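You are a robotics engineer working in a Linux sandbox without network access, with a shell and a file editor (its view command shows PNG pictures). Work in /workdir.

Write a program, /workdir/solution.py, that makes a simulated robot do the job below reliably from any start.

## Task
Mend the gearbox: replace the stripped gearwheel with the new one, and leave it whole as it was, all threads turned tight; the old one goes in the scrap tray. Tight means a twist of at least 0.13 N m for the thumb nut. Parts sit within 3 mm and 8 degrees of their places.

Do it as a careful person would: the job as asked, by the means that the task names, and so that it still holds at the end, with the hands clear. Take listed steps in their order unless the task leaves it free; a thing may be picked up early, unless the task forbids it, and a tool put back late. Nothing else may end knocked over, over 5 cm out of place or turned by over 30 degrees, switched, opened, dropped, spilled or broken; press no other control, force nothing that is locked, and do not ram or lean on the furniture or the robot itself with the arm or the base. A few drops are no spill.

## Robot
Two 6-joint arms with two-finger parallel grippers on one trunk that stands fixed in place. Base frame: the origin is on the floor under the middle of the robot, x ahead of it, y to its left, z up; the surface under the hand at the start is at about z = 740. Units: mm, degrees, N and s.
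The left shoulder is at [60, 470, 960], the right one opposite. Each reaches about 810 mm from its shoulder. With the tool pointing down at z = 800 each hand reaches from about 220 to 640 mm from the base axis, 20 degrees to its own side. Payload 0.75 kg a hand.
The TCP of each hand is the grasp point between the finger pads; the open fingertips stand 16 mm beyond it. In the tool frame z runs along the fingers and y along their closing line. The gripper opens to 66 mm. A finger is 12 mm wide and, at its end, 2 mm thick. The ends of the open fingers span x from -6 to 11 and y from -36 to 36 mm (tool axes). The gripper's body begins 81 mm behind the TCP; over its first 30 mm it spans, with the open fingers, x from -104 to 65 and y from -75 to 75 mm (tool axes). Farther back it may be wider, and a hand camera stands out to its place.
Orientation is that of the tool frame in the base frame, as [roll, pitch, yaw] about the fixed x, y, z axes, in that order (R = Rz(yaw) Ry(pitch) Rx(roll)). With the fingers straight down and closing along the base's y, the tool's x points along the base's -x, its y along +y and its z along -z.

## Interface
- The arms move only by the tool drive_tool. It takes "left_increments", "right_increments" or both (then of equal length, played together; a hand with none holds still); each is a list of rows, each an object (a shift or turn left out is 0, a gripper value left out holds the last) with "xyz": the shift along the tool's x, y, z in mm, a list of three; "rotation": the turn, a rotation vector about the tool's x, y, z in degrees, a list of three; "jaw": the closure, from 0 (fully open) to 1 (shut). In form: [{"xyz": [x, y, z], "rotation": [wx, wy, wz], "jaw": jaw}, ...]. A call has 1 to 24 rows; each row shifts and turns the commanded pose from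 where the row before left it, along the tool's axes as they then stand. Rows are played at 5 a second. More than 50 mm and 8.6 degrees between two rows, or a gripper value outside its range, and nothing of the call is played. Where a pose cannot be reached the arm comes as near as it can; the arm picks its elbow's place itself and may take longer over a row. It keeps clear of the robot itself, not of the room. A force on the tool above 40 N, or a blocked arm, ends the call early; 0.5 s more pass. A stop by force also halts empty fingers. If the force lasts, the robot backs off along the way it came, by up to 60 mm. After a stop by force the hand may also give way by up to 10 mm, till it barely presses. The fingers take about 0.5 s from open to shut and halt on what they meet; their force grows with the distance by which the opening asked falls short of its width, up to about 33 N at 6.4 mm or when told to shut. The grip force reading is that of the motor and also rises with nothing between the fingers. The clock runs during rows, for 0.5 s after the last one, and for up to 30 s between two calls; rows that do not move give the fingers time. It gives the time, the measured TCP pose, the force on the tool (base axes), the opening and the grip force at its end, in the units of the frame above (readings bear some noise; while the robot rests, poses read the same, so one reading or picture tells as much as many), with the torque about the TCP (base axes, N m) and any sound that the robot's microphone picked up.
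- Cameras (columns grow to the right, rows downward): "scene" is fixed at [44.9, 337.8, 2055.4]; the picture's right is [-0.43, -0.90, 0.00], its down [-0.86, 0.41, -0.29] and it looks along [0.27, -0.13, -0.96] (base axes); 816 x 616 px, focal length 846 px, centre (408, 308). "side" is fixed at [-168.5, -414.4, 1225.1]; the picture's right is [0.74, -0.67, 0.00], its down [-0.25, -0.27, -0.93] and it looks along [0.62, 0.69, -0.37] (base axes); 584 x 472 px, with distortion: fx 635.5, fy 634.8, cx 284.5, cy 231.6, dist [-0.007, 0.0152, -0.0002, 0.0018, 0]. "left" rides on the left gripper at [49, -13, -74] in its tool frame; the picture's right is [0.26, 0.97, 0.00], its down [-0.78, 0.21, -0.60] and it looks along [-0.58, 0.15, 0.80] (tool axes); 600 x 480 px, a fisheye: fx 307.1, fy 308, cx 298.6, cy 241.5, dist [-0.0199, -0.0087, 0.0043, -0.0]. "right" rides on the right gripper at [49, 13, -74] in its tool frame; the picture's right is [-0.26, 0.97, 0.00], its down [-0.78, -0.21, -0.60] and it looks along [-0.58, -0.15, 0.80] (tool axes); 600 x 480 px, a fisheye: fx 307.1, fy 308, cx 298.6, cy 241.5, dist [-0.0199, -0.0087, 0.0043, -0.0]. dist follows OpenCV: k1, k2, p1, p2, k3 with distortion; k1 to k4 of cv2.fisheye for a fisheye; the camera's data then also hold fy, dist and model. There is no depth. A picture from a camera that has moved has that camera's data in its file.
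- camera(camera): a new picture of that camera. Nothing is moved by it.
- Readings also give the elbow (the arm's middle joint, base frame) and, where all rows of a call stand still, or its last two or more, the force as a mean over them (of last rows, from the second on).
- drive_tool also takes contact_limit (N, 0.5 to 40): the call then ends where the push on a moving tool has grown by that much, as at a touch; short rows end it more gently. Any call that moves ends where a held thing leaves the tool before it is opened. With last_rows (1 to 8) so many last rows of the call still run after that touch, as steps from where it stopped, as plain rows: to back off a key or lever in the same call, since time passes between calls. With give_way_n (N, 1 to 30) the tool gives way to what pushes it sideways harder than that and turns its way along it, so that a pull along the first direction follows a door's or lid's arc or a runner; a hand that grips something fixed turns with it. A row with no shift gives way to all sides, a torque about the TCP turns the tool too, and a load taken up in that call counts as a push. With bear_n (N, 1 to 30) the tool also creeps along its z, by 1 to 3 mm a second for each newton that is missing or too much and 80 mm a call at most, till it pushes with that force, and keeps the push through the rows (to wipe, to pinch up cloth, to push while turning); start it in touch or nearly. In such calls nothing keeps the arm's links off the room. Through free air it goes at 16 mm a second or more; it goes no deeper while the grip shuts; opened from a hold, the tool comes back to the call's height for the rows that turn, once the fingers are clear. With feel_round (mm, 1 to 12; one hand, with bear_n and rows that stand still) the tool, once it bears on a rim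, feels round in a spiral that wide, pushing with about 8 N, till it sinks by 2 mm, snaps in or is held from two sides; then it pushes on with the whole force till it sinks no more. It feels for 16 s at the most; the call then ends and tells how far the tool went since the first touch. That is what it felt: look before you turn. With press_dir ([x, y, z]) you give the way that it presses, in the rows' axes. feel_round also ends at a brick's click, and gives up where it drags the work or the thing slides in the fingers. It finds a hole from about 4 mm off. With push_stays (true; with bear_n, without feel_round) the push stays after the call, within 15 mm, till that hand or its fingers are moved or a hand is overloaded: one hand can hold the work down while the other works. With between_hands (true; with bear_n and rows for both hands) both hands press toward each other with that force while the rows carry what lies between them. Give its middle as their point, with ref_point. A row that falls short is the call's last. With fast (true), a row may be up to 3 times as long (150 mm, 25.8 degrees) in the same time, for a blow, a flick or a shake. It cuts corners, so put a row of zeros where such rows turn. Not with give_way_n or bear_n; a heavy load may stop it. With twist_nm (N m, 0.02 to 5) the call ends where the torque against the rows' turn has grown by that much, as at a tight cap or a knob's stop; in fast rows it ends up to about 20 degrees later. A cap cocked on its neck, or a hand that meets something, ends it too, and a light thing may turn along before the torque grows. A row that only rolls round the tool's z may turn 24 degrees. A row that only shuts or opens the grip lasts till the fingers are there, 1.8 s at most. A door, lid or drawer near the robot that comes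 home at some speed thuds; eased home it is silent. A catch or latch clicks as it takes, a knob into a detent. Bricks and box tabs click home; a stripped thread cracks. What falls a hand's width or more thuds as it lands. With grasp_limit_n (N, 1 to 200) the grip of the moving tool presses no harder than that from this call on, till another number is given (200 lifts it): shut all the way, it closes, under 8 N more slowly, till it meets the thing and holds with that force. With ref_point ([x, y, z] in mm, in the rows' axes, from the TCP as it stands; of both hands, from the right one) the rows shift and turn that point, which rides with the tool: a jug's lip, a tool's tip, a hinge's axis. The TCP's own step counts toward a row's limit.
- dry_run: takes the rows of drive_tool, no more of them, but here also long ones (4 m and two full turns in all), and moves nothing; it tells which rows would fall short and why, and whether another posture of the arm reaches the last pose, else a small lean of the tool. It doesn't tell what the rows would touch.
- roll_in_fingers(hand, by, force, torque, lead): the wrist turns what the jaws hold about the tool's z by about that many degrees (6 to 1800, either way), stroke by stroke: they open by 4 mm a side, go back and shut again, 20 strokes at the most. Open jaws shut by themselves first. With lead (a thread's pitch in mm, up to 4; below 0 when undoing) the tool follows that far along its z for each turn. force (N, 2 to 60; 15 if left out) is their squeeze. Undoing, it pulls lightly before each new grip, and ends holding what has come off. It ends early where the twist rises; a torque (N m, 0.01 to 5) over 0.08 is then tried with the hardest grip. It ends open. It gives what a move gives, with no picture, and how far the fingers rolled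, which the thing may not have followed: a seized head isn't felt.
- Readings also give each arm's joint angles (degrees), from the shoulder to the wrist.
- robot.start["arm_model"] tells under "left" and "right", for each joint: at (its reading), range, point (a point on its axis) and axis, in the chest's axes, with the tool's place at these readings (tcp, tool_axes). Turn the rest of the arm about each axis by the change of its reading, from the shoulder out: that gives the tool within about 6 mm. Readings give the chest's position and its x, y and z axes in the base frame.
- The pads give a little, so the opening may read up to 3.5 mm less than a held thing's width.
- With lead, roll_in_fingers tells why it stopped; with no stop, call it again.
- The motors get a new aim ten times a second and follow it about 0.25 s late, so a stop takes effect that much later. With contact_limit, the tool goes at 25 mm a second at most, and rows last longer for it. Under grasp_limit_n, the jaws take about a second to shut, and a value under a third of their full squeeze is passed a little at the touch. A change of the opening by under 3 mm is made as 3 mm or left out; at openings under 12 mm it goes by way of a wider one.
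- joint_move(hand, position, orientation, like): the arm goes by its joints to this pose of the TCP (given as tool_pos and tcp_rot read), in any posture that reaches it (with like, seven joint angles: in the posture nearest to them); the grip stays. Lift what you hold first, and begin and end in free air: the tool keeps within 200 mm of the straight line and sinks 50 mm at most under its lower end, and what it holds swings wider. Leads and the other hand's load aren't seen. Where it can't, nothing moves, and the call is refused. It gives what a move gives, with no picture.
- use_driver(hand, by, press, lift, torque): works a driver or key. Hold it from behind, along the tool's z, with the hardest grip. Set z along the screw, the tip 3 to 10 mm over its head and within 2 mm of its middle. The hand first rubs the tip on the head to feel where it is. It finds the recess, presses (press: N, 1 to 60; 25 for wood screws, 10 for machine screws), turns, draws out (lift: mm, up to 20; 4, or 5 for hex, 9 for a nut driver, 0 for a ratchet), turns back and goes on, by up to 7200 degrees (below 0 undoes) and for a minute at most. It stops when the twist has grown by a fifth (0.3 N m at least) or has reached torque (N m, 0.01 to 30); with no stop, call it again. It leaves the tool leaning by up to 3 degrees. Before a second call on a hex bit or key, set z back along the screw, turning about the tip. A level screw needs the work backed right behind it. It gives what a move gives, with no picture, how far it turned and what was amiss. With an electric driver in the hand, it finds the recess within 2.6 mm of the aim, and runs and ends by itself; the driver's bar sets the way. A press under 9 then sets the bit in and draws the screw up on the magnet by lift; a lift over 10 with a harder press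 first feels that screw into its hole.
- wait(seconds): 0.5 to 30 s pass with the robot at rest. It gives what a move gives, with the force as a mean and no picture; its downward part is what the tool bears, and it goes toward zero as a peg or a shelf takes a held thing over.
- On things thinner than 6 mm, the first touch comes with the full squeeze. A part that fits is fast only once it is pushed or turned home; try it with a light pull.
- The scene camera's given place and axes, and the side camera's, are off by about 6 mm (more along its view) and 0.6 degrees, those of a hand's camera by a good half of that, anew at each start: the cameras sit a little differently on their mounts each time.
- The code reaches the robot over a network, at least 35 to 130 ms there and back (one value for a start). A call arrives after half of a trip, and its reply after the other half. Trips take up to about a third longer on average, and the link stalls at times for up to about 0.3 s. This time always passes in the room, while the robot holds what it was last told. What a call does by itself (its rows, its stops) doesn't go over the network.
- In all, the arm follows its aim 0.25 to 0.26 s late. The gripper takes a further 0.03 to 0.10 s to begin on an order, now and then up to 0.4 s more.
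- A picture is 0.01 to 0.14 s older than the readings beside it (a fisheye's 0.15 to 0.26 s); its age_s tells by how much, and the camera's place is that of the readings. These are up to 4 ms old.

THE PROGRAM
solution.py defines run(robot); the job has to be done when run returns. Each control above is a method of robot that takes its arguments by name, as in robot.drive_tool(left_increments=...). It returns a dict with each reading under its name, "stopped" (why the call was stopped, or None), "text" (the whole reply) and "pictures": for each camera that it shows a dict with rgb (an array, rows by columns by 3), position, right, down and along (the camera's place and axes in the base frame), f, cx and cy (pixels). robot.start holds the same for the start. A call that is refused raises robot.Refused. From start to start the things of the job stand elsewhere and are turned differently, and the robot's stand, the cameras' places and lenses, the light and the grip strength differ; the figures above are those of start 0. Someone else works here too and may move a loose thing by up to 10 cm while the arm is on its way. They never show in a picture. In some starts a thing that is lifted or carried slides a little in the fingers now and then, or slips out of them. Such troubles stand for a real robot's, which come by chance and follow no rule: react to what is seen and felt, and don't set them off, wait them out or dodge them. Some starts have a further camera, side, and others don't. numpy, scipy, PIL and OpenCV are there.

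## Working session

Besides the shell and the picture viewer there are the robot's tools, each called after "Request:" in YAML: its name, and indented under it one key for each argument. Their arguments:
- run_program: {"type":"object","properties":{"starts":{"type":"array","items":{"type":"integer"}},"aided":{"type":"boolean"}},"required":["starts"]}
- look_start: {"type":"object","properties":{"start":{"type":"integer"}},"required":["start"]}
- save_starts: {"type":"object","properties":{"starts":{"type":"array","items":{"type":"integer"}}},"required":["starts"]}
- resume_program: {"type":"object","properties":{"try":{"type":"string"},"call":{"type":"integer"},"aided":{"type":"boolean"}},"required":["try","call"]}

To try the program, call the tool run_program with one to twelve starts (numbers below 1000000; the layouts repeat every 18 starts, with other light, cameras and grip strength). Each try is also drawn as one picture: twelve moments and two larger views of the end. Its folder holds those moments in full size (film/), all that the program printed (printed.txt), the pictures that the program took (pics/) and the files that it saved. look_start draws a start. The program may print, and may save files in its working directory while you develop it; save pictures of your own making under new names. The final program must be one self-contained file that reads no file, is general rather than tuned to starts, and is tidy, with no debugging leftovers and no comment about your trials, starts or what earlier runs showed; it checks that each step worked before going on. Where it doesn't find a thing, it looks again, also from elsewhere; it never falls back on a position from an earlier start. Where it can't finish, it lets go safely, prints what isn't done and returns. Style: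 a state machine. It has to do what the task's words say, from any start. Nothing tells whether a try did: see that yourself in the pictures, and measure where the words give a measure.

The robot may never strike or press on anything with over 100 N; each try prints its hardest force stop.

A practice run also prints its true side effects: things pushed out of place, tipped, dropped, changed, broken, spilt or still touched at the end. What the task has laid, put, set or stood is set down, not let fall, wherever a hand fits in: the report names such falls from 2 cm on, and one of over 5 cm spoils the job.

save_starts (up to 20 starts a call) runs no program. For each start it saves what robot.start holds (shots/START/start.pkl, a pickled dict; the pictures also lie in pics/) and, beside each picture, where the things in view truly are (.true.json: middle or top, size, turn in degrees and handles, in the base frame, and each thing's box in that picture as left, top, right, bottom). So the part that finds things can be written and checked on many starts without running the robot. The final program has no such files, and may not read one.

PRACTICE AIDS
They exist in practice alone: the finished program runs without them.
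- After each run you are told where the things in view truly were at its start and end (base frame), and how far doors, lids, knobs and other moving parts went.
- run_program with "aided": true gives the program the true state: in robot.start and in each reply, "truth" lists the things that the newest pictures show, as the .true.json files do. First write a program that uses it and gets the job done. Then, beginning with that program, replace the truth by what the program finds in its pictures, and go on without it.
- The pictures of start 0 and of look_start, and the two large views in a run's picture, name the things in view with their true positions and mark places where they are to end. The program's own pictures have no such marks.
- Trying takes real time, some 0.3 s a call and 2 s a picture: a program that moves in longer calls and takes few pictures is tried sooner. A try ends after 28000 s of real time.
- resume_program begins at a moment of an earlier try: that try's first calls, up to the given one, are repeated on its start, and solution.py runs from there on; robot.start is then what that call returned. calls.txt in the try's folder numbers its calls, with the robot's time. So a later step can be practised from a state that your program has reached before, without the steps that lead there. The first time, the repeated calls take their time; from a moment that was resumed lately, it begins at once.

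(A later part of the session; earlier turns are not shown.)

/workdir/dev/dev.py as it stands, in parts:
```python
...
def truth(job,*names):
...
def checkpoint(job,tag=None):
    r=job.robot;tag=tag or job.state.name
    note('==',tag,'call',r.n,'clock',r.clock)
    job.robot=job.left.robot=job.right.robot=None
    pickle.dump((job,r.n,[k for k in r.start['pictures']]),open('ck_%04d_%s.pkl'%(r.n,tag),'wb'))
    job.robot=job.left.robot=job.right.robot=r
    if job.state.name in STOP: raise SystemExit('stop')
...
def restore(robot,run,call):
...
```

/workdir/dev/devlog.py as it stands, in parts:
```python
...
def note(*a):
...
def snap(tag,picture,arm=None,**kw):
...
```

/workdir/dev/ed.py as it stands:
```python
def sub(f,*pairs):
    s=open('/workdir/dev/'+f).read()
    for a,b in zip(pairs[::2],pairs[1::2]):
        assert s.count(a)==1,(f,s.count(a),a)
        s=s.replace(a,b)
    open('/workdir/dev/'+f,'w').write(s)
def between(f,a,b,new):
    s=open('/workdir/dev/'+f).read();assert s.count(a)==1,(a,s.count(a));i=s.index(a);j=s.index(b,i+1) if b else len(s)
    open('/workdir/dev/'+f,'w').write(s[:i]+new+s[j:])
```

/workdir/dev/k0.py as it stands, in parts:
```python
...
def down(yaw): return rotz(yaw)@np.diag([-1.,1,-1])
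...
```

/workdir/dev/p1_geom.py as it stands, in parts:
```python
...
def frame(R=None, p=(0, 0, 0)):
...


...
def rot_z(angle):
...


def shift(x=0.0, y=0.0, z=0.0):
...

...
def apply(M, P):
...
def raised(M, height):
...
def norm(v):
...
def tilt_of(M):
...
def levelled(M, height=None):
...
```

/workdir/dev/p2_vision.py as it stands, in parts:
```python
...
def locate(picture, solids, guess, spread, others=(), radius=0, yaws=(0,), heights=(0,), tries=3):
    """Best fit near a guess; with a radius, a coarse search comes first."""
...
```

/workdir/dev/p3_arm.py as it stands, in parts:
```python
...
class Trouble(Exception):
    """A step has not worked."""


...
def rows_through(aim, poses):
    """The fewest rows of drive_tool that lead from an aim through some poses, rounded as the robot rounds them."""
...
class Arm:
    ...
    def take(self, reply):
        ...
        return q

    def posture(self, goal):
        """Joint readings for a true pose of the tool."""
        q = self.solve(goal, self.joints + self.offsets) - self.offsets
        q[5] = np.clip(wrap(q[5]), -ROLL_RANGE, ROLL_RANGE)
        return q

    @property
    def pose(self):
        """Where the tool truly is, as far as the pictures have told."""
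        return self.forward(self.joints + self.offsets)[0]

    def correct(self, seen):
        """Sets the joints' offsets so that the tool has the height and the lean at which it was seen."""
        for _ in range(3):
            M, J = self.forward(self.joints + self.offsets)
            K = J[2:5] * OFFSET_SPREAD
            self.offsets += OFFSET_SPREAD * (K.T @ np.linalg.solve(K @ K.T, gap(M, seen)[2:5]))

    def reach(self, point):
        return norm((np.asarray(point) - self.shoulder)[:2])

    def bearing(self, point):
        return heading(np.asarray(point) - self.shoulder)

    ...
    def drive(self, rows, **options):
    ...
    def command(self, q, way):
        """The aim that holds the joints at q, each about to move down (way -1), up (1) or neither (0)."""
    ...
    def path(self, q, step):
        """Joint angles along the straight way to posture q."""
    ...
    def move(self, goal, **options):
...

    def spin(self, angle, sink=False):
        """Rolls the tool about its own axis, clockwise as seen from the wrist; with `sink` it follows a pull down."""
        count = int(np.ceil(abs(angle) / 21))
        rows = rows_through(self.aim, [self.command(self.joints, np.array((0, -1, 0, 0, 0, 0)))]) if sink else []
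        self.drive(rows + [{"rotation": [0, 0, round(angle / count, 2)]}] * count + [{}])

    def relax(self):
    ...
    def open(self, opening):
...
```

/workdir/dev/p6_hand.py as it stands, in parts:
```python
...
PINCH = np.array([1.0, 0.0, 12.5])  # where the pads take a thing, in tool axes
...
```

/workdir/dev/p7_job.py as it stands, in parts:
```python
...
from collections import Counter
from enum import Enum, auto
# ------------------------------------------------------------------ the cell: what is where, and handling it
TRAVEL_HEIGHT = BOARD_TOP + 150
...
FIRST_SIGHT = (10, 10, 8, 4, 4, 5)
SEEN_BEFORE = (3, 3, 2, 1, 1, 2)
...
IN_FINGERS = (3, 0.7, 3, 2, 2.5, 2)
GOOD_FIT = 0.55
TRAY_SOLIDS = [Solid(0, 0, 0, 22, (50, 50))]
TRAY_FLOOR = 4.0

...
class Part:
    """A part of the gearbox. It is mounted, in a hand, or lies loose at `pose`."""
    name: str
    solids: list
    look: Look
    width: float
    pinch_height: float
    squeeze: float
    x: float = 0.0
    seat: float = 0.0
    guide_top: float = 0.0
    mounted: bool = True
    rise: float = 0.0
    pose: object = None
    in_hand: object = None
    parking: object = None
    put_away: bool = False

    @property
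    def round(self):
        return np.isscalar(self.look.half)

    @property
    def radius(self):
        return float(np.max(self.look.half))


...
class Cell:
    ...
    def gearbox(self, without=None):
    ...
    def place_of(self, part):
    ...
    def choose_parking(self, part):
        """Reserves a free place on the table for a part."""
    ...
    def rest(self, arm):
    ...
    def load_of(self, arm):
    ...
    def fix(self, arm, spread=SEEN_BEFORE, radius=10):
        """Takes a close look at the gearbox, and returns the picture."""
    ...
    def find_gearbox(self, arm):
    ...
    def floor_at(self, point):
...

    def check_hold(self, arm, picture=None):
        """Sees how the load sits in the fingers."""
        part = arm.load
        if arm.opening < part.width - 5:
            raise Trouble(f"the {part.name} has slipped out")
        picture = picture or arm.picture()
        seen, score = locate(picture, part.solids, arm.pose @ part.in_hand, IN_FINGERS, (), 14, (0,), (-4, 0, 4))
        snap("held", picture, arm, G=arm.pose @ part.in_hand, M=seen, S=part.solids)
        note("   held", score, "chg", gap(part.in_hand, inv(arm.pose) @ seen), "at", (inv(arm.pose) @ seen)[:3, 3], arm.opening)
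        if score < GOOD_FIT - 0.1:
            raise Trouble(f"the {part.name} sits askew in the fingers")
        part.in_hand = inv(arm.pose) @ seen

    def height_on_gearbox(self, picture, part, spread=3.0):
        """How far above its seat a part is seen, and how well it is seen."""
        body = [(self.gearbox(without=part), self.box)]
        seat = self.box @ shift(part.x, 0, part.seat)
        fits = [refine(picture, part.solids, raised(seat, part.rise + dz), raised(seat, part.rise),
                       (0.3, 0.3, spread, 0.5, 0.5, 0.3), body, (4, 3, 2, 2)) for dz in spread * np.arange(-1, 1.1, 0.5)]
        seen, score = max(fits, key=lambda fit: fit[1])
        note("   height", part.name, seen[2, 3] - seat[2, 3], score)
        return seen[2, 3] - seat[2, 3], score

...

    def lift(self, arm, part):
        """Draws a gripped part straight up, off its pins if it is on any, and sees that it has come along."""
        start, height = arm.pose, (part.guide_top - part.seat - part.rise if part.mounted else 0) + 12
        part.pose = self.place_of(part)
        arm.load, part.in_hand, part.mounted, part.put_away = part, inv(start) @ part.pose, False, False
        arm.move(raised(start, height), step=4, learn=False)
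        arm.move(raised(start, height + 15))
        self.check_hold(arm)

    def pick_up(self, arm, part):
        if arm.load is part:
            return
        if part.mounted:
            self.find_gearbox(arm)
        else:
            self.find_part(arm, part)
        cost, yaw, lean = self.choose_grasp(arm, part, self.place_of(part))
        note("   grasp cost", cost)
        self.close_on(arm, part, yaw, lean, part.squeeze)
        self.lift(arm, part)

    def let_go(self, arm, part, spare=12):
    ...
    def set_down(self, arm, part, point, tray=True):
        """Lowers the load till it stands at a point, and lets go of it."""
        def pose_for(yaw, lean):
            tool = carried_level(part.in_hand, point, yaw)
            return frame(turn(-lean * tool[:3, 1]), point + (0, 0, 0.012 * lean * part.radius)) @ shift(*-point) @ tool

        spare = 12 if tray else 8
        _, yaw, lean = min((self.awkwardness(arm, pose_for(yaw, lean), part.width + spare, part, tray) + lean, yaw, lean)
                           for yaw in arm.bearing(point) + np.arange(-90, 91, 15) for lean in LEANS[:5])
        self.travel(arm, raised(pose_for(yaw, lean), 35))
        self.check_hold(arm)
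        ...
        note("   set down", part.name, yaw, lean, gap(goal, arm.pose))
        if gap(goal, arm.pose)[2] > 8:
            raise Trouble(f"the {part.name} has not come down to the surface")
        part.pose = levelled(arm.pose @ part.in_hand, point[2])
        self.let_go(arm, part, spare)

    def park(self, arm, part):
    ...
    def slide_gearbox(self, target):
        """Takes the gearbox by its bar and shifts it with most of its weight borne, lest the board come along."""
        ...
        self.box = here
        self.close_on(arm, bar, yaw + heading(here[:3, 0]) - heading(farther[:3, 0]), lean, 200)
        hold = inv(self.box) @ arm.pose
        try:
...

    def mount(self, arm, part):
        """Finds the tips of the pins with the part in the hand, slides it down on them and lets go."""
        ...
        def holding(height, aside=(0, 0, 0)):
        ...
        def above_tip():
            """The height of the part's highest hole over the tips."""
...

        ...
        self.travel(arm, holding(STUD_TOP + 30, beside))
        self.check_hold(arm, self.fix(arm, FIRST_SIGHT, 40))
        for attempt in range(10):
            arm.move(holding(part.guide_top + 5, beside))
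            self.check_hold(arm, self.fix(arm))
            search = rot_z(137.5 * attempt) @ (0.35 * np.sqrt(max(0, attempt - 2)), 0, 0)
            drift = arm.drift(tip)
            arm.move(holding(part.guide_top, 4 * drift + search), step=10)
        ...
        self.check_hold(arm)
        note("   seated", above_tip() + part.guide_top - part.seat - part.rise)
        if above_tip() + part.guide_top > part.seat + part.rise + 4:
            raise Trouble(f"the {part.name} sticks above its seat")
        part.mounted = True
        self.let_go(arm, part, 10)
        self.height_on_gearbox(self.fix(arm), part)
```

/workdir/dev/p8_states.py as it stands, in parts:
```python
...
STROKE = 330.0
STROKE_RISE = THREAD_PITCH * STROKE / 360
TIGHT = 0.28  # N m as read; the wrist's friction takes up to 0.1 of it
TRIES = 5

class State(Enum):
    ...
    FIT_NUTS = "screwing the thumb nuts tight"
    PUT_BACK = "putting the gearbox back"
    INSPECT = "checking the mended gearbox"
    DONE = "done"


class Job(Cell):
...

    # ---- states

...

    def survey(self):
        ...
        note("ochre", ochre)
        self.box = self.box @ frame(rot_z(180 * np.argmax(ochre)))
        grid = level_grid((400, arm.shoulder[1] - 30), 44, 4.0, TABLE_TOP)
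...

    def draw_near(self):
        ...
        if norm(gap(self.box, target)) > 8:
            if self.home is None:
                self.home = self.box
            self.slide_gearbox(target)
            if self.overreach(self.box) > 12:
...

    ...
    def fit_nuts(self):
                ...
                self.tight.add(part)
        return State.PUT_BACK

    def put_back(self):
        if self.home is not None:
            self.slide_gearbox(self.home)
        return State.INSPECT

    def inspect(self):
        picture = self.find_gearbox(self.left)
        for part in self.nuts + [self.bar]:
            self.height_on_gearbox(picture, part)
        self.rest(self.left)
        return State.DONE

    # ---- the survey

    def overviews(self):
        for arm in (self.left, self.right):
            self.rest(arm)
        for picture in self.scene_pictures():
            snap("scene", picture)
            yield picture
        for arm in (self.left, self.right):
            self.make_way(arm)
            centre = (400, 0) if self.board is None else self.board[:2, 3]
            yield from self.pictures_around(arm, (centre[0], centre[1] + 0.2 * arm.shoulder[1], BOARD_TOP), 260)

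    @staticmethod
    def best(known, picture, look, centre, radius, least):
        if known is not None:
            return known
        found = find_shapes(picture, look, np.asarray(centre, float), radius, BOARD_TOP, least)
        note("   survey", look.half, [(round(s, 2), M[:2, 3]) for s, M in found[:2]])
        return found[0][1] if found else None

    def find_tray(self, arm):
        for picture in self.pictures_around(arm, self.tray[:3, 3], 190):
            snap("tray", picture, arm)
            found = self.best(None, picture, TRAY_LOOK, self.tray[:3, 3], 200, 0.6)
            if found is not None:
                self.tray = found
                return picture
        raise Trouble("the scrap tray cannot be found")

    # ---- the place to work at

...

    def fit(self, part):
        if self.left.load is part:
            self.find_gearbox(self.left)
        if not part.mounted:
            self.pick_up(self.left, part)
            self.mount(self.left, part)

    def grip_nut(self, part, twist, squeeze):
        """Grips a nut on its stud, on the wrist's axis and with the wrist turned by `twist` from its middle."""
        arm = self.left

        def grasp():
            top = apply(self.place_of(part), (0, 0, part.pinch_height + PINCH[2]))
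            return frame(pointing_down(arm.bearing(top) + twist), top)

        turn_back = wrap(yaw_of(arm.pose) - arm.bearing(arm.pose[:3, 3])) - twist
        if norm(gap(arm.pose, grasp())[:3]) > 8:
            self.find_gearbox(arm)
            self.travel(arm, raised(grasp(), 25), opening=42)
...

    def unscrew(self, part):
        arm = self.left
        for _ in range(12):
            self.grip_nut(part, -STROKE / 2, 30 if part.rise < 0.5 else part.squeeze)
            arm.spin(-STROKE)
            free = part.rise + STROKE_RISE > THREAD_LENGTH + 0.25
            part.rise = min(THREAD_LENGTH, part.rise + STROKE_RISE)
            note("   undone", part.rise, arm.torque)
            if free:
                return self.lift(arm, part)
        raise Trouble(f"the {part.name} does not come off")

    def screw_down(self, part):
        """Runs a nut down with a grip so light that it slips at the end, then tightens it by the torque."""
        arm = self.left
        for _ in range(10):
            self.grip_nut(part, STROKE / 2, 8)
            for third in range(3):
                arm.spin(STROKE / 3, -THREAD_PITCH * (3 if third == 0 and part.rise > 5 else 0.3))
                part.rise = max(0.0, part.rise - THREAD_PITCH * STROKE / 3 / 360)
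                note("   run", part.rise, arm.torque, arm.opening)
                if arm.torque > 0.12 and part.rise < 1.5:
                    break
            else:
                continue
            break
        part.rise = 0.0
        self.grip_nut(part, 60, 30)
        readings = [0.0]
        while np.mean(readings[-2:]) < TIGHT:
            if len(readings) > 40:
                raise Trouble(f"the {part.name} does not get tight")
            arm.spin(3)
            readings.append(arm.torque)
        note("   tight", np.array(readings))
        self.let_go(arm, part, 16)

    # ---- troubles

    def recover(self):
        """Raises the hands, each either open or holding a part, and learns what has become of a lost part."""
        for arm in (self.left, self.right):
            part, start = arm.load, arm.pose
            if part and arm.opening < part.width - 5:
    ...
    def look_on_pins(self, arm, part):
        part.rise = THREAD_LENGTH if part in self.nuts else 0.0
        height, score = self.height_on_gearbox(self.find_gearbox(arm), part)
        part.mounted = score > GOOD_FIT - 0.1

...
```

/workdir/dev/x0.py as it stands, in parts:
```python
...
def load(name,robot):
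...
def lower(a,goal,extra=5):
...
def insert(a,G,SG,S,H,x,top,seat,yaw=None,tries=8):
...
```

```bash
cd /workdir/dev
python - <<'E'
from ed import *
between('p8_states.py','    def screw_down(self','    # ---- troubles','''    def screw_down(self, part):
        """Runs a nut down in whole strokes while it cannot yet be seated, then feels its way till it is tight."""
        arm = self.left
        for _ in range(12):
            free_run = part.turns_left > STROKE / 360 + 0.3
            self.grip_nut(part, STROKE / 2, part.squeeze if free_run else HARDEST_GRIP)
            part.turns_left -= STROKE / 360
            if free_run:
                arm.spin(STROKE, sink=True)
            elif self.tighten(part):
                arm.relax()
                return self.let_go(arm, part, 16)
            part.rise = max(0.0, part.rise - STROKE_RISE)
        raise Trouble(f"the {part.name} does not get tight")

    def tighten(self, part):
        """One stroke in small steps. Tells whether the torque has risen far enough."""
        arm, turned, readings = self.left, 0, [0.0]
        while turned < STROKE - 12:
            step = 12 if max(readings[-2:]) < SEATED else 3
            arm.spin(step, sink=not turned)
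            turned += step
            readings.append(arm.torque)
            if arm.opening < part.width - 2:
                raise Trouble(f"the fingers have slipped on the {part.name}")
            if np.mean(readings[-2:]) > TIGHT:
                break
        note("   tight", turned, np.array(readings))
        return np.mean(readings[-2:]) > TIGHT

''')
sub('p8_states.py','TIGHT = 0.28  # N m as read; the wrist\'s friction takes up to 0.1 of it','SEATED, TIGHT = 0.11, 0.28  # N m as read; the wrist\'s friction takes up to 0.1 of it',
'30 if part.rise < 0.5','HARDEST_GRIP if part.rise < 0.5')
sub('p7_job.py','    rise: float = 0.0\n','    rise: float = 0.0\n    turns_left: float = 0.0\n','GOOD_FIT = 0.55\n','GOOD_FIT = 0.55\nHARDEST_GRIP = 200\n','lean, 200)','lean, HARDEST_GRIP)',
'''        part.rise = THREAD_LENGTH if part in self.nuts else 0.0
''','''        part.rise = THREAD_LENGTH if part in self.nuts else 0.0
        part.turns_left = part.rise / THREAD_PITCH
''')
E
cd ..; cat > solution.py <<'E'
import sys;sys.path.insert(0,'/workdir/dev')
from dev import *
def run(robot):
    job=restore(robot,'025_start0',283)
    part=job.nuts[1];part.turns_left=6
    arm=job.left
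    job.screw_down(part);truth(job,'thumb nut','gearbox bed')
    job.grip_nut(part,60,200)
    for k in range(25):
        arm.spin(2,sink=k==0);a=arm.torque;arm.drive([{}]*2);b=arm.torque;arm.drive([{}]*6);c=arm.torque;arm.take(robot.wait(seconds=1))
        note('run',a,b,c,arm.torque,arm.joints[5],arm.opening,arm.reply['left_grip_force']);truth(job,'thumb nut','gearbox bed')
    arm.relax();job.let_go(arm,part,16);truth(job,'thumb nut','gearbox bed')
E
```

```text
(no output)
```

Request:
resume_program:
  try: "025_start0"
  call: 283
  aided: true

```text
start 0: the program ran to its end; ended at 795 s after 217 calls; force stops 0; side effects: none; picture: runs/027_start0/film.png
truly, at the start (base frame, mm): gearbox bed middle [357.0, 122.0, 799.0], turned -65.0 degrees; idler gear middle [350.0, 137.0, 809.0], turned -65.0 degrees; gearwheel middle [414.0, 327.0, 757.0], turned 135.0 degrees; bearing bar middle [357.0, 122.0, 831.0], turned -65.0 degrees; thumb nut middle [330.0, 178.0, 843.0], turned -65.0 degrees; thumb nut middle [383.0, 66.0, 843.0], turned -65.0 degrees; stripped gearwheel middle [364.0, 106.0, 817.0], turned -65.0 degrees; scrap top [445.0, -42.0, 753.0], turned 149.0 degrees; scrap tray middle [445.0, -42.0, 760.0], turned 149.0 degrees; gearbox work board middle [388.0, 107.0, 744.0], turned -81.0 degrees; blue club t-shirt middle [514.0, -415.0, 775.0], its own corners (two of the hem, then the upper outer ends) [[539.0, -474.0, 741.0], [491.0, -424.0, 741.0], [525.0, -309.0, 741.0], [553.0, -390.0, 741.0]], the middle of its top edge [536.0, -399.0, 817.0], 17% lying open
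truly, at the end (base frame, mm): gearbox bed middle [362.0, 118.0, 799.0], turned -85.0 degrees; idler gear middle [360.0, 135.0, 809.0], turned -85.0 degrees; gearwheel middle [363.0, 101.0, 817.0], turned 147.0 degrees; bearing bar middle [362.0, 118.0, 831.0], turned -85.0 degrees; thumb nut middle [463.0, 405.0, 747.0], turned -152.0 degrees; thumb nut middle [367.0, 56.0, 843.0], turned -14.0 degrees; stripped gearwheel middle [437.0, -28.0, 761.0], turned -70.0 degrees; scrap top [446.0, -42.0, 753.0], turned 149.0 degrees; gearbox work board middle [390.0, 107.0, 744.0], turned -81.0 degrees; scrap tray middle [446.0, -42.0, 760.0], turned 149.0 degrees; blue club t-shirt middle [514.0, -415.0, 775.0], its own corners (two of the hem, then the upper outer ends) [[539.0, -474.0, 741.0], [491.0, -424.0, 741.0], [525.0, -309.0, 741.0], [553.0, -390.0, 741.0]], the middle of its top edge [536.0, -399.0, 817.0], 17% lying open; gearbox leaflet middle [704.0, 207.0, 873.0], turned -97.0 degrees
```

```bash
cd /workdir; cat runs/027_start0/log.txt | grep -v "      fix\|score" | sed "s/('thumb nut', \[463[^)]*)//; s/gearbox bed/bed/; s/thumb nut/n/" | tr -d "'" | awk '{ if ($1=="run") printf "%s", $0; else print }' | cut -c1-240
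```

```text
   find box 0.82
   height right n 6.29 0.72
   height right n 5.46 0.75
   height right n 4.61 0.72
   height right n 3.81 0.71
   height right n 2.95 0.74
   height right n 2.10 0.70
   height right n 1.17 0.74
   tight 240 [ 0.    0.08  0.06 -0.    0.03 -0.02  0.04  0.03  0.07  0.04 -0.01  0.1   0.03  0.02  0.06  0.09  0.06  0.08  0.12  0.17  0.17  0.2   0.24  0.25  0.22  0.29  0.29]
  TRUE [(bed, [351.0, 119.0, 799.0], -71.0, 0), , (n, [372.0, 61.0, 843.0], 17.0, 0)]
   find box 0.76
   height right n 0.04 0.74
run 0.20 0.14 0.11 0.10 58.91 25.00 32.50  TRUE [(bed, [351.0, 119.0, 800.0], -71.0, 0), , (n, [371.0, 61.0, 843.0], 17.0, 0)]
run 0.16 0.16 0.12 0.10 56.85 25.00 32.70  TRUE [(bed, [350.0, 119.0, 800.0], -71.0, 0), , (n, [370.0, 60.0, 843.0], 16.0, 0)]
run 0.15 0.11 0.08 0.09 54.83 24.80 32.30  TRUE [(bed, [350.0, 119.0, 800.0], -72.0, 0), , (n, [370.0, 60.0, 843.0], 16.0, 0)]
run 0.17 0.18 0.09 0.05 52.82 24.80 33.80  TRUE [(bed, [350.0, 119.0, 800.0], -72.0, 0), , (n, [369.0, 60.0, 843.0], 15.0, 0)]
run 0.16 0.12 0.08 0.04 50.57 25.00 33.10  TRUE [(bed, [350.0, 119.0, 800.0], -72.0, 0), , (n, [369.0, 60.0, 843.0], 15.0, 0)]
run 0.18 0.12 0.13 0.15 48.71 25.00 33.70  TRUE [(bed, [350.0, 119.0, 800.0], -72.0, 0), , (n, [369.0, 60.0, 843.0], 15.0, 0)]
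run 0.24 0.20 0.16 0.09 46.88 25.00 32.80  TRUE [(bed, [350.0, 119.0, 800.0], -72.0, 0), , (n, [369.0, 60.0, 843.0], 14.0, 0)]
run 0.29 0.21 0.16 0.21 45.11 25.00 32.90  TRUE [(bed, [350.0, 119.0, 800.0], -72.0, 0), , (n, [369.0, 60.0, 843.0], 13.0, 0)]
run 0.33 0.25 0.25 0.28 43.46 25.00 33.30  TRUE [(bed, [350.0, 119.0, 800.0], -73.0, 0), , (n, [368.0, 60.0, 843.0], 12.0, 0)]
run 0.30 0.27 0.25 0.21 41.23 25.00 33.10  TRUE [(bed, [350.0, 119.0, 800.0], -73.0, 0), , (n, [368.0, 59.0, 843.0], 10.0, 0)]
run 0.38 0.28 0.23 0.23 39.16 25.00 32.60  TRUE [(bed, [351.0, 118.0, 800.0], -74.0, 1), , (n, [369.0, 59.0, 843.0], 8.0, 1)]
run 0.31 0.35 0.25 0.25 37.50 25.00 33.20  TRUE [(bed, [351.0, 119.0, 800.0], -74.0, 1), , (n, [368.0, 59.0, 844.0], 7.0, 1)]
run 0.29 0.27 0.22 0.16 35.34 25.00 32.50  TRUE [(bed, [352.0, 119.0, 800.0], -75.0, 1), , (n, [368.0, 59.0, 844.0], 5.0, 1)]
run 0.33 0.24 0.20 0.20 33.17 25.00 32.70  TRUE [(bed, [352.0, 119.0, 800.0], -76.0, 1), , (n, [368.0, 59.0, 844.0], 4.0, 1)]
run 0.37 0.31 0.29 0.25 31.29 25.00 33.20  TRUE [(bed, [352.0, 119.0, 800.0], -76.0, 2), , (n, [368.0, 59.0, 844.0], 2.0, 2)]
run 0.36 0.30 0.19 0.21 29.40 25.00 33.00  TRUE [(bed, [352.0, 119.0, 801.0], -77.0, 2), , (n, [368.0, 59.0, 844.0], 0.0, 2)]
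run 0.32 0.26 0.28 0.24 27.08 25.00 33.60  TRUE [(bed, [353.0, 119.0, 801.0], -78.0, 2), , (n, [367.0, 58.0, 844.0], -2.0, 2)]
run 0.26 0.25 0.22 0.22 25.17 25.00 33.10  TRUE [(bed, [355.0, 119.0, 800.0], -80.0, 2), , (n, [367.0, 58.0, 844.0], -4.0, 2)]
run 0.36 0.28 0.22 0.19 23.53 25.00 32.70  TRUE [(bed, [355.0, 119.0, 801.0], -80.0, 2), , (n, [367.0, 58.0, 844.0], -5.0, 2)]
run 0.36 0.32 0.24 0.29 21.56 25.00 32.80  TRUE [(bed, [356.0, 119.0, 801.0], -81.0, 3), , (n, [368.0, 58.0, 844.0], -7.0, 3)]
run 0.28 0.22 0.26 0.26 19.45 25.00 32.80  TRUE [(bed, [357.0, 119.0, 801.0], -82.0, 3), , (n, [368.0, 58.0, 844.0], -8.0, 3)]
run 0.38 0.26 0.21 0.33 17.50 25.00 33.00  TRUE [(bed, [358.0, 119.0, 801.0], -83.0, 2), , (n, [368.0, 58.0, 844.0], -10.0, 2)]
run 0.35 0.26 0.23 0.22 15.67 25.00 32.90  TRUE [(bed, [360.0, 119.0, 801.0], -83.0, 2), , (n, [368.0, 58.0, 844.0], -11.0, 2)]
run 0.26 0.30 0.26 0.24 13.58 25.00 33.90  TRUE [(bed, [361.0, 119.0, 800.0], -84.0, 2), , (n, [369.0, 57.0, 844.0], -13.0, 2)]
run 0.32 0.28 0.27 0.25 11.85 25.00 33.30  TRUE [(bed, [363.0, 119.0, 800.0], -85.0, 2), , (n, [369.0, 57.0, 844.0], -14.0, 2)]
  TRUE [(bed, [362.0, 118.0, 799.0], -85.0, 0), , (n, [367.0, 56.0, 843.0], -14.0, 0)]
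```

```bash
cd /workdir/dev
python - <<'E'
from ed import *
sub('p3_arm.py','''    def spin(self, angle, sink=False):
        """Rolls the tool about its own axis, clockwise as seen from the wrist; with `sink` it follows a pull down."""
        count = int(np.ceil(abs(angle) / 21))
        rows = rows_through(self.aim, [self.command(self.joints, np.array((0, -1, 0, 0, 0, 0)))]) if sink else []
''','''    def spin(self, angle, sink=0.0):
        """Rolls the tool about its own axis, clockwise as seen from the wrist.

        With `sink` at 1 the arm is on the point of sinking; with more it presses, by some 5 N for each 1 more.
        """
        count = int(np.ceil(abs(angle) / 21))
        rows = rows_through(self.aim, [self.command(self.joints, np.array((0, -sink, 0, 0, 0, 0)))]) if sink else []
''')
sub('p7_job.py','''    @property
    def round(self):''','''    @property
    def thread(self):
        return THREAD_LENGTH if self.look is NUT_LOOK else 0.0

    def slipped_on(self):
        """Notes that it has been slid onto its pins, as far as it goes without turning."""
        self.mounted, self.rise, self.turns_left = True, self.thread, self.thread / THREAD_PITCH

    @property
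    def round(self):''',
'''        part.rise = THREAD_LENGTH if part in self.nuts else 0.0
        part.turns_left = part.rise / THREAD_PITCH
        arm.move(holding(part.seat + part.rise - 2), step=3, learn=False)
''','''        arm.move(holding(part.seat + part.thread - 2), step=3, learn=False)
''','''above_tip() + part.guide_top - part.seat - part.rise)
        if above_tip() + part.guide_top > part.seat + part.rise + 4:''','''above_tip() + part.guide_top - part.seat - part.thread)
        if above_tip() + part.guide_top > part.seat + part.thread + 4:''',
'''        part.mounted = True
        self.let_go(arm, part, 10)
        self.height_on_gearbox(self.fix(arm), part)''','''        part.pose = arm.pose @ part.in_hand
        self.let_go(arm, part, 10)
        self.look_on_pins(self.fix(arm, part=part), part)
        if not part.in_place:
            raise Trouble(f"the {part.name} does not sit in its place")

    def look_on_pins(self, picture, part):
        part.slipped_on()
        height, score = self.height_on_gearbox(picture, part)
        part.mounted = score > GOOD_FIT - 0.15
        part.rise = part.rise if height < part.thread + 1.5 else height
'''.replace('''        self.let_go(arm, part, 10)
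        self.look_on_pins(self.fix(arm, part=part), part)''','''        part.slipped_on()
        self.let_go(arm, part, 10)
        self.look_on_pins(self.fix(arm), part)'''),
'''    @property
    def radius(self):''','''    @property
    def in_place(self):
        return self.mounted and self.rise < self.thread + 1.5

    @property
    def radius(self):''')
between('p7_job.py','    def check_hold(self','    def height_on_gearbox','''    def check_hold(self, arm, picture=None):
        """Sees how the load sits in the fingers. Tells whether it is held square and deep enough to be fitted."""
        part = arm.load
        if arm.opening < part.width - 5:
            raise Trouble(f"the {part.name} has slipped out")
        picture, guess = picture or arm.picture(), arm.pose @ part.in_hand
        seen, score = locate(picture, part.solids, guess, IN_FINGERS, (), 14, (0,), (-4, 0, 4))
        snap("held", picture, arm, G=guess, M=seen, S=part.solids)
        note("   held", score, "chg", gap(part.in_hand, inv(arm.pose) @ seen), "at", (inv(arm.pose) @ seen)[:3, 3], arm.opening)
        if score < GOOD_FIT - 0.1:
            return False
        part.in_hand = inv(arm.pose) @ seen
        off = apply(part.in_hand, (0, 0, part.pinch_height)) - PINCH
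        return tilt_of(part.in_hand) < 12 and abs(off[0]) < 7 and -3 < off[2] < 6

''')
between('p7_job.py','    def lift(self','    def pick_up','''    def lift(self, arm, part):
        """Draws a gripped part straight up, off its pins if it is on any, and sees that it alone has come along."""
        start, from_pins = arm.pose, part.mounted
        height = 12 + from_pins * (part.guide_top - part.seat - part.rise)
        part.pose = self.place_of(part)
        arm.load, part.in_hand, part.mounted, part.put_away = part, inv(start) @ part.pose, False, False
        arm.move(raised(start, height), step=4, learn=False)
        picture = arm.picture()
        if from_pins:
            here = [locate(picture, self.gearbox(), guess, SEEN_BEFORE, self.load_of(arm), 10) for guess in (self.box,)]  # dev
            note("   LIFTED", part.name, gap(raised(start, height), arm.pose)[2], here[0][1], gap(self.box, here[0][0]))
        self.check_hold(arm, picture)
        arm.move(raised(start, height + 15))

''')
sub('p7_job.py','''        self.check_hold(arm, self.fix(arm, FIRST_SIGHT, 40))
        for attempt in range(10):
            arm.move(holding(part.guide_top + 5, beside))
            self.check_hold(arm, self.fix(arm))
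''','''        self.check_hold(arm, self.fix(arm, FIRST_SIGHT, 40))
        for attempt in range(10):
            arm.move(holding(part.guide_top + 5, beside))
            if not self.check_hold(arm, self.fix(arm)):
                raise Trouble(f"the {part.name} sits askew in the fingers")
''','''        if gap(goal, arm.pose)[2] > 8:
''','''        if gap(goal, arm.pose)[2] > 8:
            grid, radii = self.parking
            radii[np.linalg.norm(grid - point, axis=2) < 50] = 0
''')
between('p8_states.py','    DONE = "done"','    # ---- states','''    RECOVER = "getting clear"
    GIVE_UP = "giving up"
    DONE = "done"


class Job(Cell):
    """The state machine. Each state returns the next one; after a Trouble it is entered again, by way of RECOVER."""

    def __init__(self, robot):
        super().__init__(robot)
        self.state = self.step = State.GET_READY
        self.troubles = Counter()
        self.home = None
        self.tight = set()

    def run(self):
        while self.state is not State.DONE:
            if self.state not in (State.RECOVER, State.GIVE_UP):
                self.step = self.state
            self.checkpoint()  # dev
            try:
                self.state = getattr(self, self.state.name.lower())()
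            except (Trouble, self.robot.Refused) as trouble:
                print(f"While {self.state.value}: {trouble}.")
                note("TROUBLE", trouble)
                self.troubles[self.step] += 1
                self.step = getattr(trouble, "go_back", None) or self.step
                self.state = State.RECOVER if max(self.troubles.values()) < TRIES else State.GIVE_UP

''')
sub('p8_states.py','''    PUT_BACK = "putting the gearbox back"
    INSPECT = "checking the mended gearbox"
''','''    INSPECT = "checking the mended gearbox"
    PUT_BACK = "putting the gearbox back"
''','TRIES = 5','TRIES = 8','''            if self.home is None:
                self.home = self.box
''','','''        self.box = self.box @ frame(rot_z(180 * np.argmax(ochre)))''','''        self.box = self.home = self.box @ frame(rot_z(180 * np.argmax(ochre)))''',
'arm.spin(STROKE, sink=True)','arm.spin(STROKE, sink=1)')
sub('p3_arm.py','''    """A step has not worked."""
''','''    """A step has not worked. `go_back` names an earlier one that has to be done again."""

    def __init__(self, message, go_back=None):
        super().__init__(message)
        self.go_back = go_back
''')
between('p8_states.py','''        return State.PUT_BACK

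    def put_back''','    # ---- the survey','''        return State.INSPECT

    def inspect(self):
        picture = self.find_gearbox(self.left)
        for part in self.nuts:
            height, score = self.height_on_gearbox(picture, part, 1.5)
            if height > 1.2 or score < GOOD_FIT - 0.15:
                self.tight.discard(part)
                raise Trouble(f"the {part.name} is not down on the bar", State.FIT_NUTS)
        return State.PUT_BACK

    def put_back(self):
        for _ in range(3):
            off = gap(self.box, self.home)
            note("   off home", off)
            if norm(off[:2]) < 18 and abs(off[5]) < 10:
                break
            self.slide_gearbox(self.home)
        else:
            raise Trouble("the gearbox does not go back to its place")
        for arm in (self.left, self.right):
            self.rest(arm)
        print("The gearbox is mended, and the stripped gearwheel lies in the scrap tray.")
        return State.DONE

    def recover(self):
        """Raises the hands, each either open or holding a part, and learns what has become of a lost part."""
        for arm in (self.left, self.right):
            part, start = arm.load, arm.pose
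            if part and arm.opening < part.width - 5:
                self.lose(arm)
            if not arm.load:
                arm.relax()
                arm.open(arm.opening + 16)
            if start[2, 3] < TRAVEL_HEIGHT - 12:
                arm.move(raised(start, min(30, TRAVEL_HEIGHT - start[2, 3])), step=5, learn=False)
            if part and not arm.load and norm(gap(part.pose, self.box @ shift(part.x))[:2]) < 12:
                self.look_on_pins(self.find_gearbox(arm), part)
        return self.step

    def give_up(self):
        for arm in (self.left, self.right):
            with suppress(Trouble, self.robot.Refused):
                if arm.load and arm.opening > arm.load.width - 5:
                    point = self.choose_parking(arm.load) if arm is self.left else apply(self.tray, (0, 0, TRAY_FLOOR))
                    self.set_down(arm, arm.load, point, tray=arm is self.left)
            with suppress(Trouble, self.robot.Refused):
                if not arm.load:
                    arm.open(arm.opening + 16)
                self.rest(arm)
        steps = list(State)
        print("Not done:", "; ".join(step.value for step in steps[steps.index(self.step):steps.index(State.RECOVER)]) + ".")
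        return State.DONE

''')
between('p8_states.py','    def fit(self, part):','    def grip_nut','''    def fit(self, part):
        arm = self.left
        if arm.load is part and self.check_hold(arm):
            self.find_gearbox(arm)
        elif arm.load is part:
            self.park(arm, part)
        if not part.in_place:
            self.pick_up(arm, part)
            self.mount(arm, part)

    def lose(self, arm):
        part = arm.load
        last = arm.pose @ part.in_hand
        part.pose = levelled(last, self.floor_at(last[:3, 3]))
        arm.load = part.in_hand = None
        note("   LOST", part.name, last[:3, 3])

''')
between('p8_states.py','    def unscrew(self','    def screw_down','''    def unscrew(self, part):
        """Turns a nut till both the count of its turns and its seen height say that it is free, and lifts it."""
        arm = self.left
        for _ in range(12):
            self.grip_nut(part, -STROKE / 2, HARDEST_GRIP if part.rise < 0.5 else part.squeeze)
            arm.spin(-STROKE)
            part.turns_left += STROKE / 360
            free = min(part.rise + STROKE_RISE, part.turns_left * THREAD_PITCH) > THREAD_LENGTH + 0.25
            part.rise = min(THREAD_LENGTH, part.rise + STROKE_RISE)
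            note("   undone", part.rise, arm.torque)
            if free:
                return self.lift(arm, part)
        raise Trouble(f"the {part.name} does not come off")

''')
between('p8_states.py','    def tighten(self','def run(robot):','''    def tighten(self, part):
        """One stroke in small steps, pressing the gearbox on the board. Tells whether the torque has risen enough."""
        arm, turned, readings = self.left, 0, [0.0] * 20
        while turned < STROKE - 12:
            step = 12 if max(readings[-2:]) < SEATED else 3
            arm.spin(step, sink=0 if turned else 2)
            turned += step
            readings.append(arm.torque)
            if np.mean(readings[-2:]) > TIGHT or np.mean(readings[-8:]) > TIGHT - 0.06:
                note("   tight", turned, np.array(readings[20:]))
                return True
            if arm.opening < part.width - 2 or np.mean(readings[-20:]) > SEATED + 0.04:
                note("   not tight", turned, np.array(readings[20:]))
                raise Trouble(f"the {part.name} gives way before it is tight")
        note("   not tight", turned, np.array(readings[20:]))
        return False


''')
sub('p7_job.py','from enum import','from contextlib import suppress\nfrom enum import')
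sub('dev.py',"    job.robot=job.left.robot=job.right.robot=None\n","    if job.state.name=='RECOVER': truth(job,'thumb nut','gearbox bed','bearing bar','gearwheel','stripped gearwheel','scrap tray')\n    job.robot=job.left.robot=job.right.robot=None\n")
E
cd ..; cat > solution.py <<'E'
import sys;sys.path.insert(0,'/workdir/dev')
import dev
def run(robot): dev.start(robot)
E
cd dev; python -c "import dev"; nproc
```

```text
2
```

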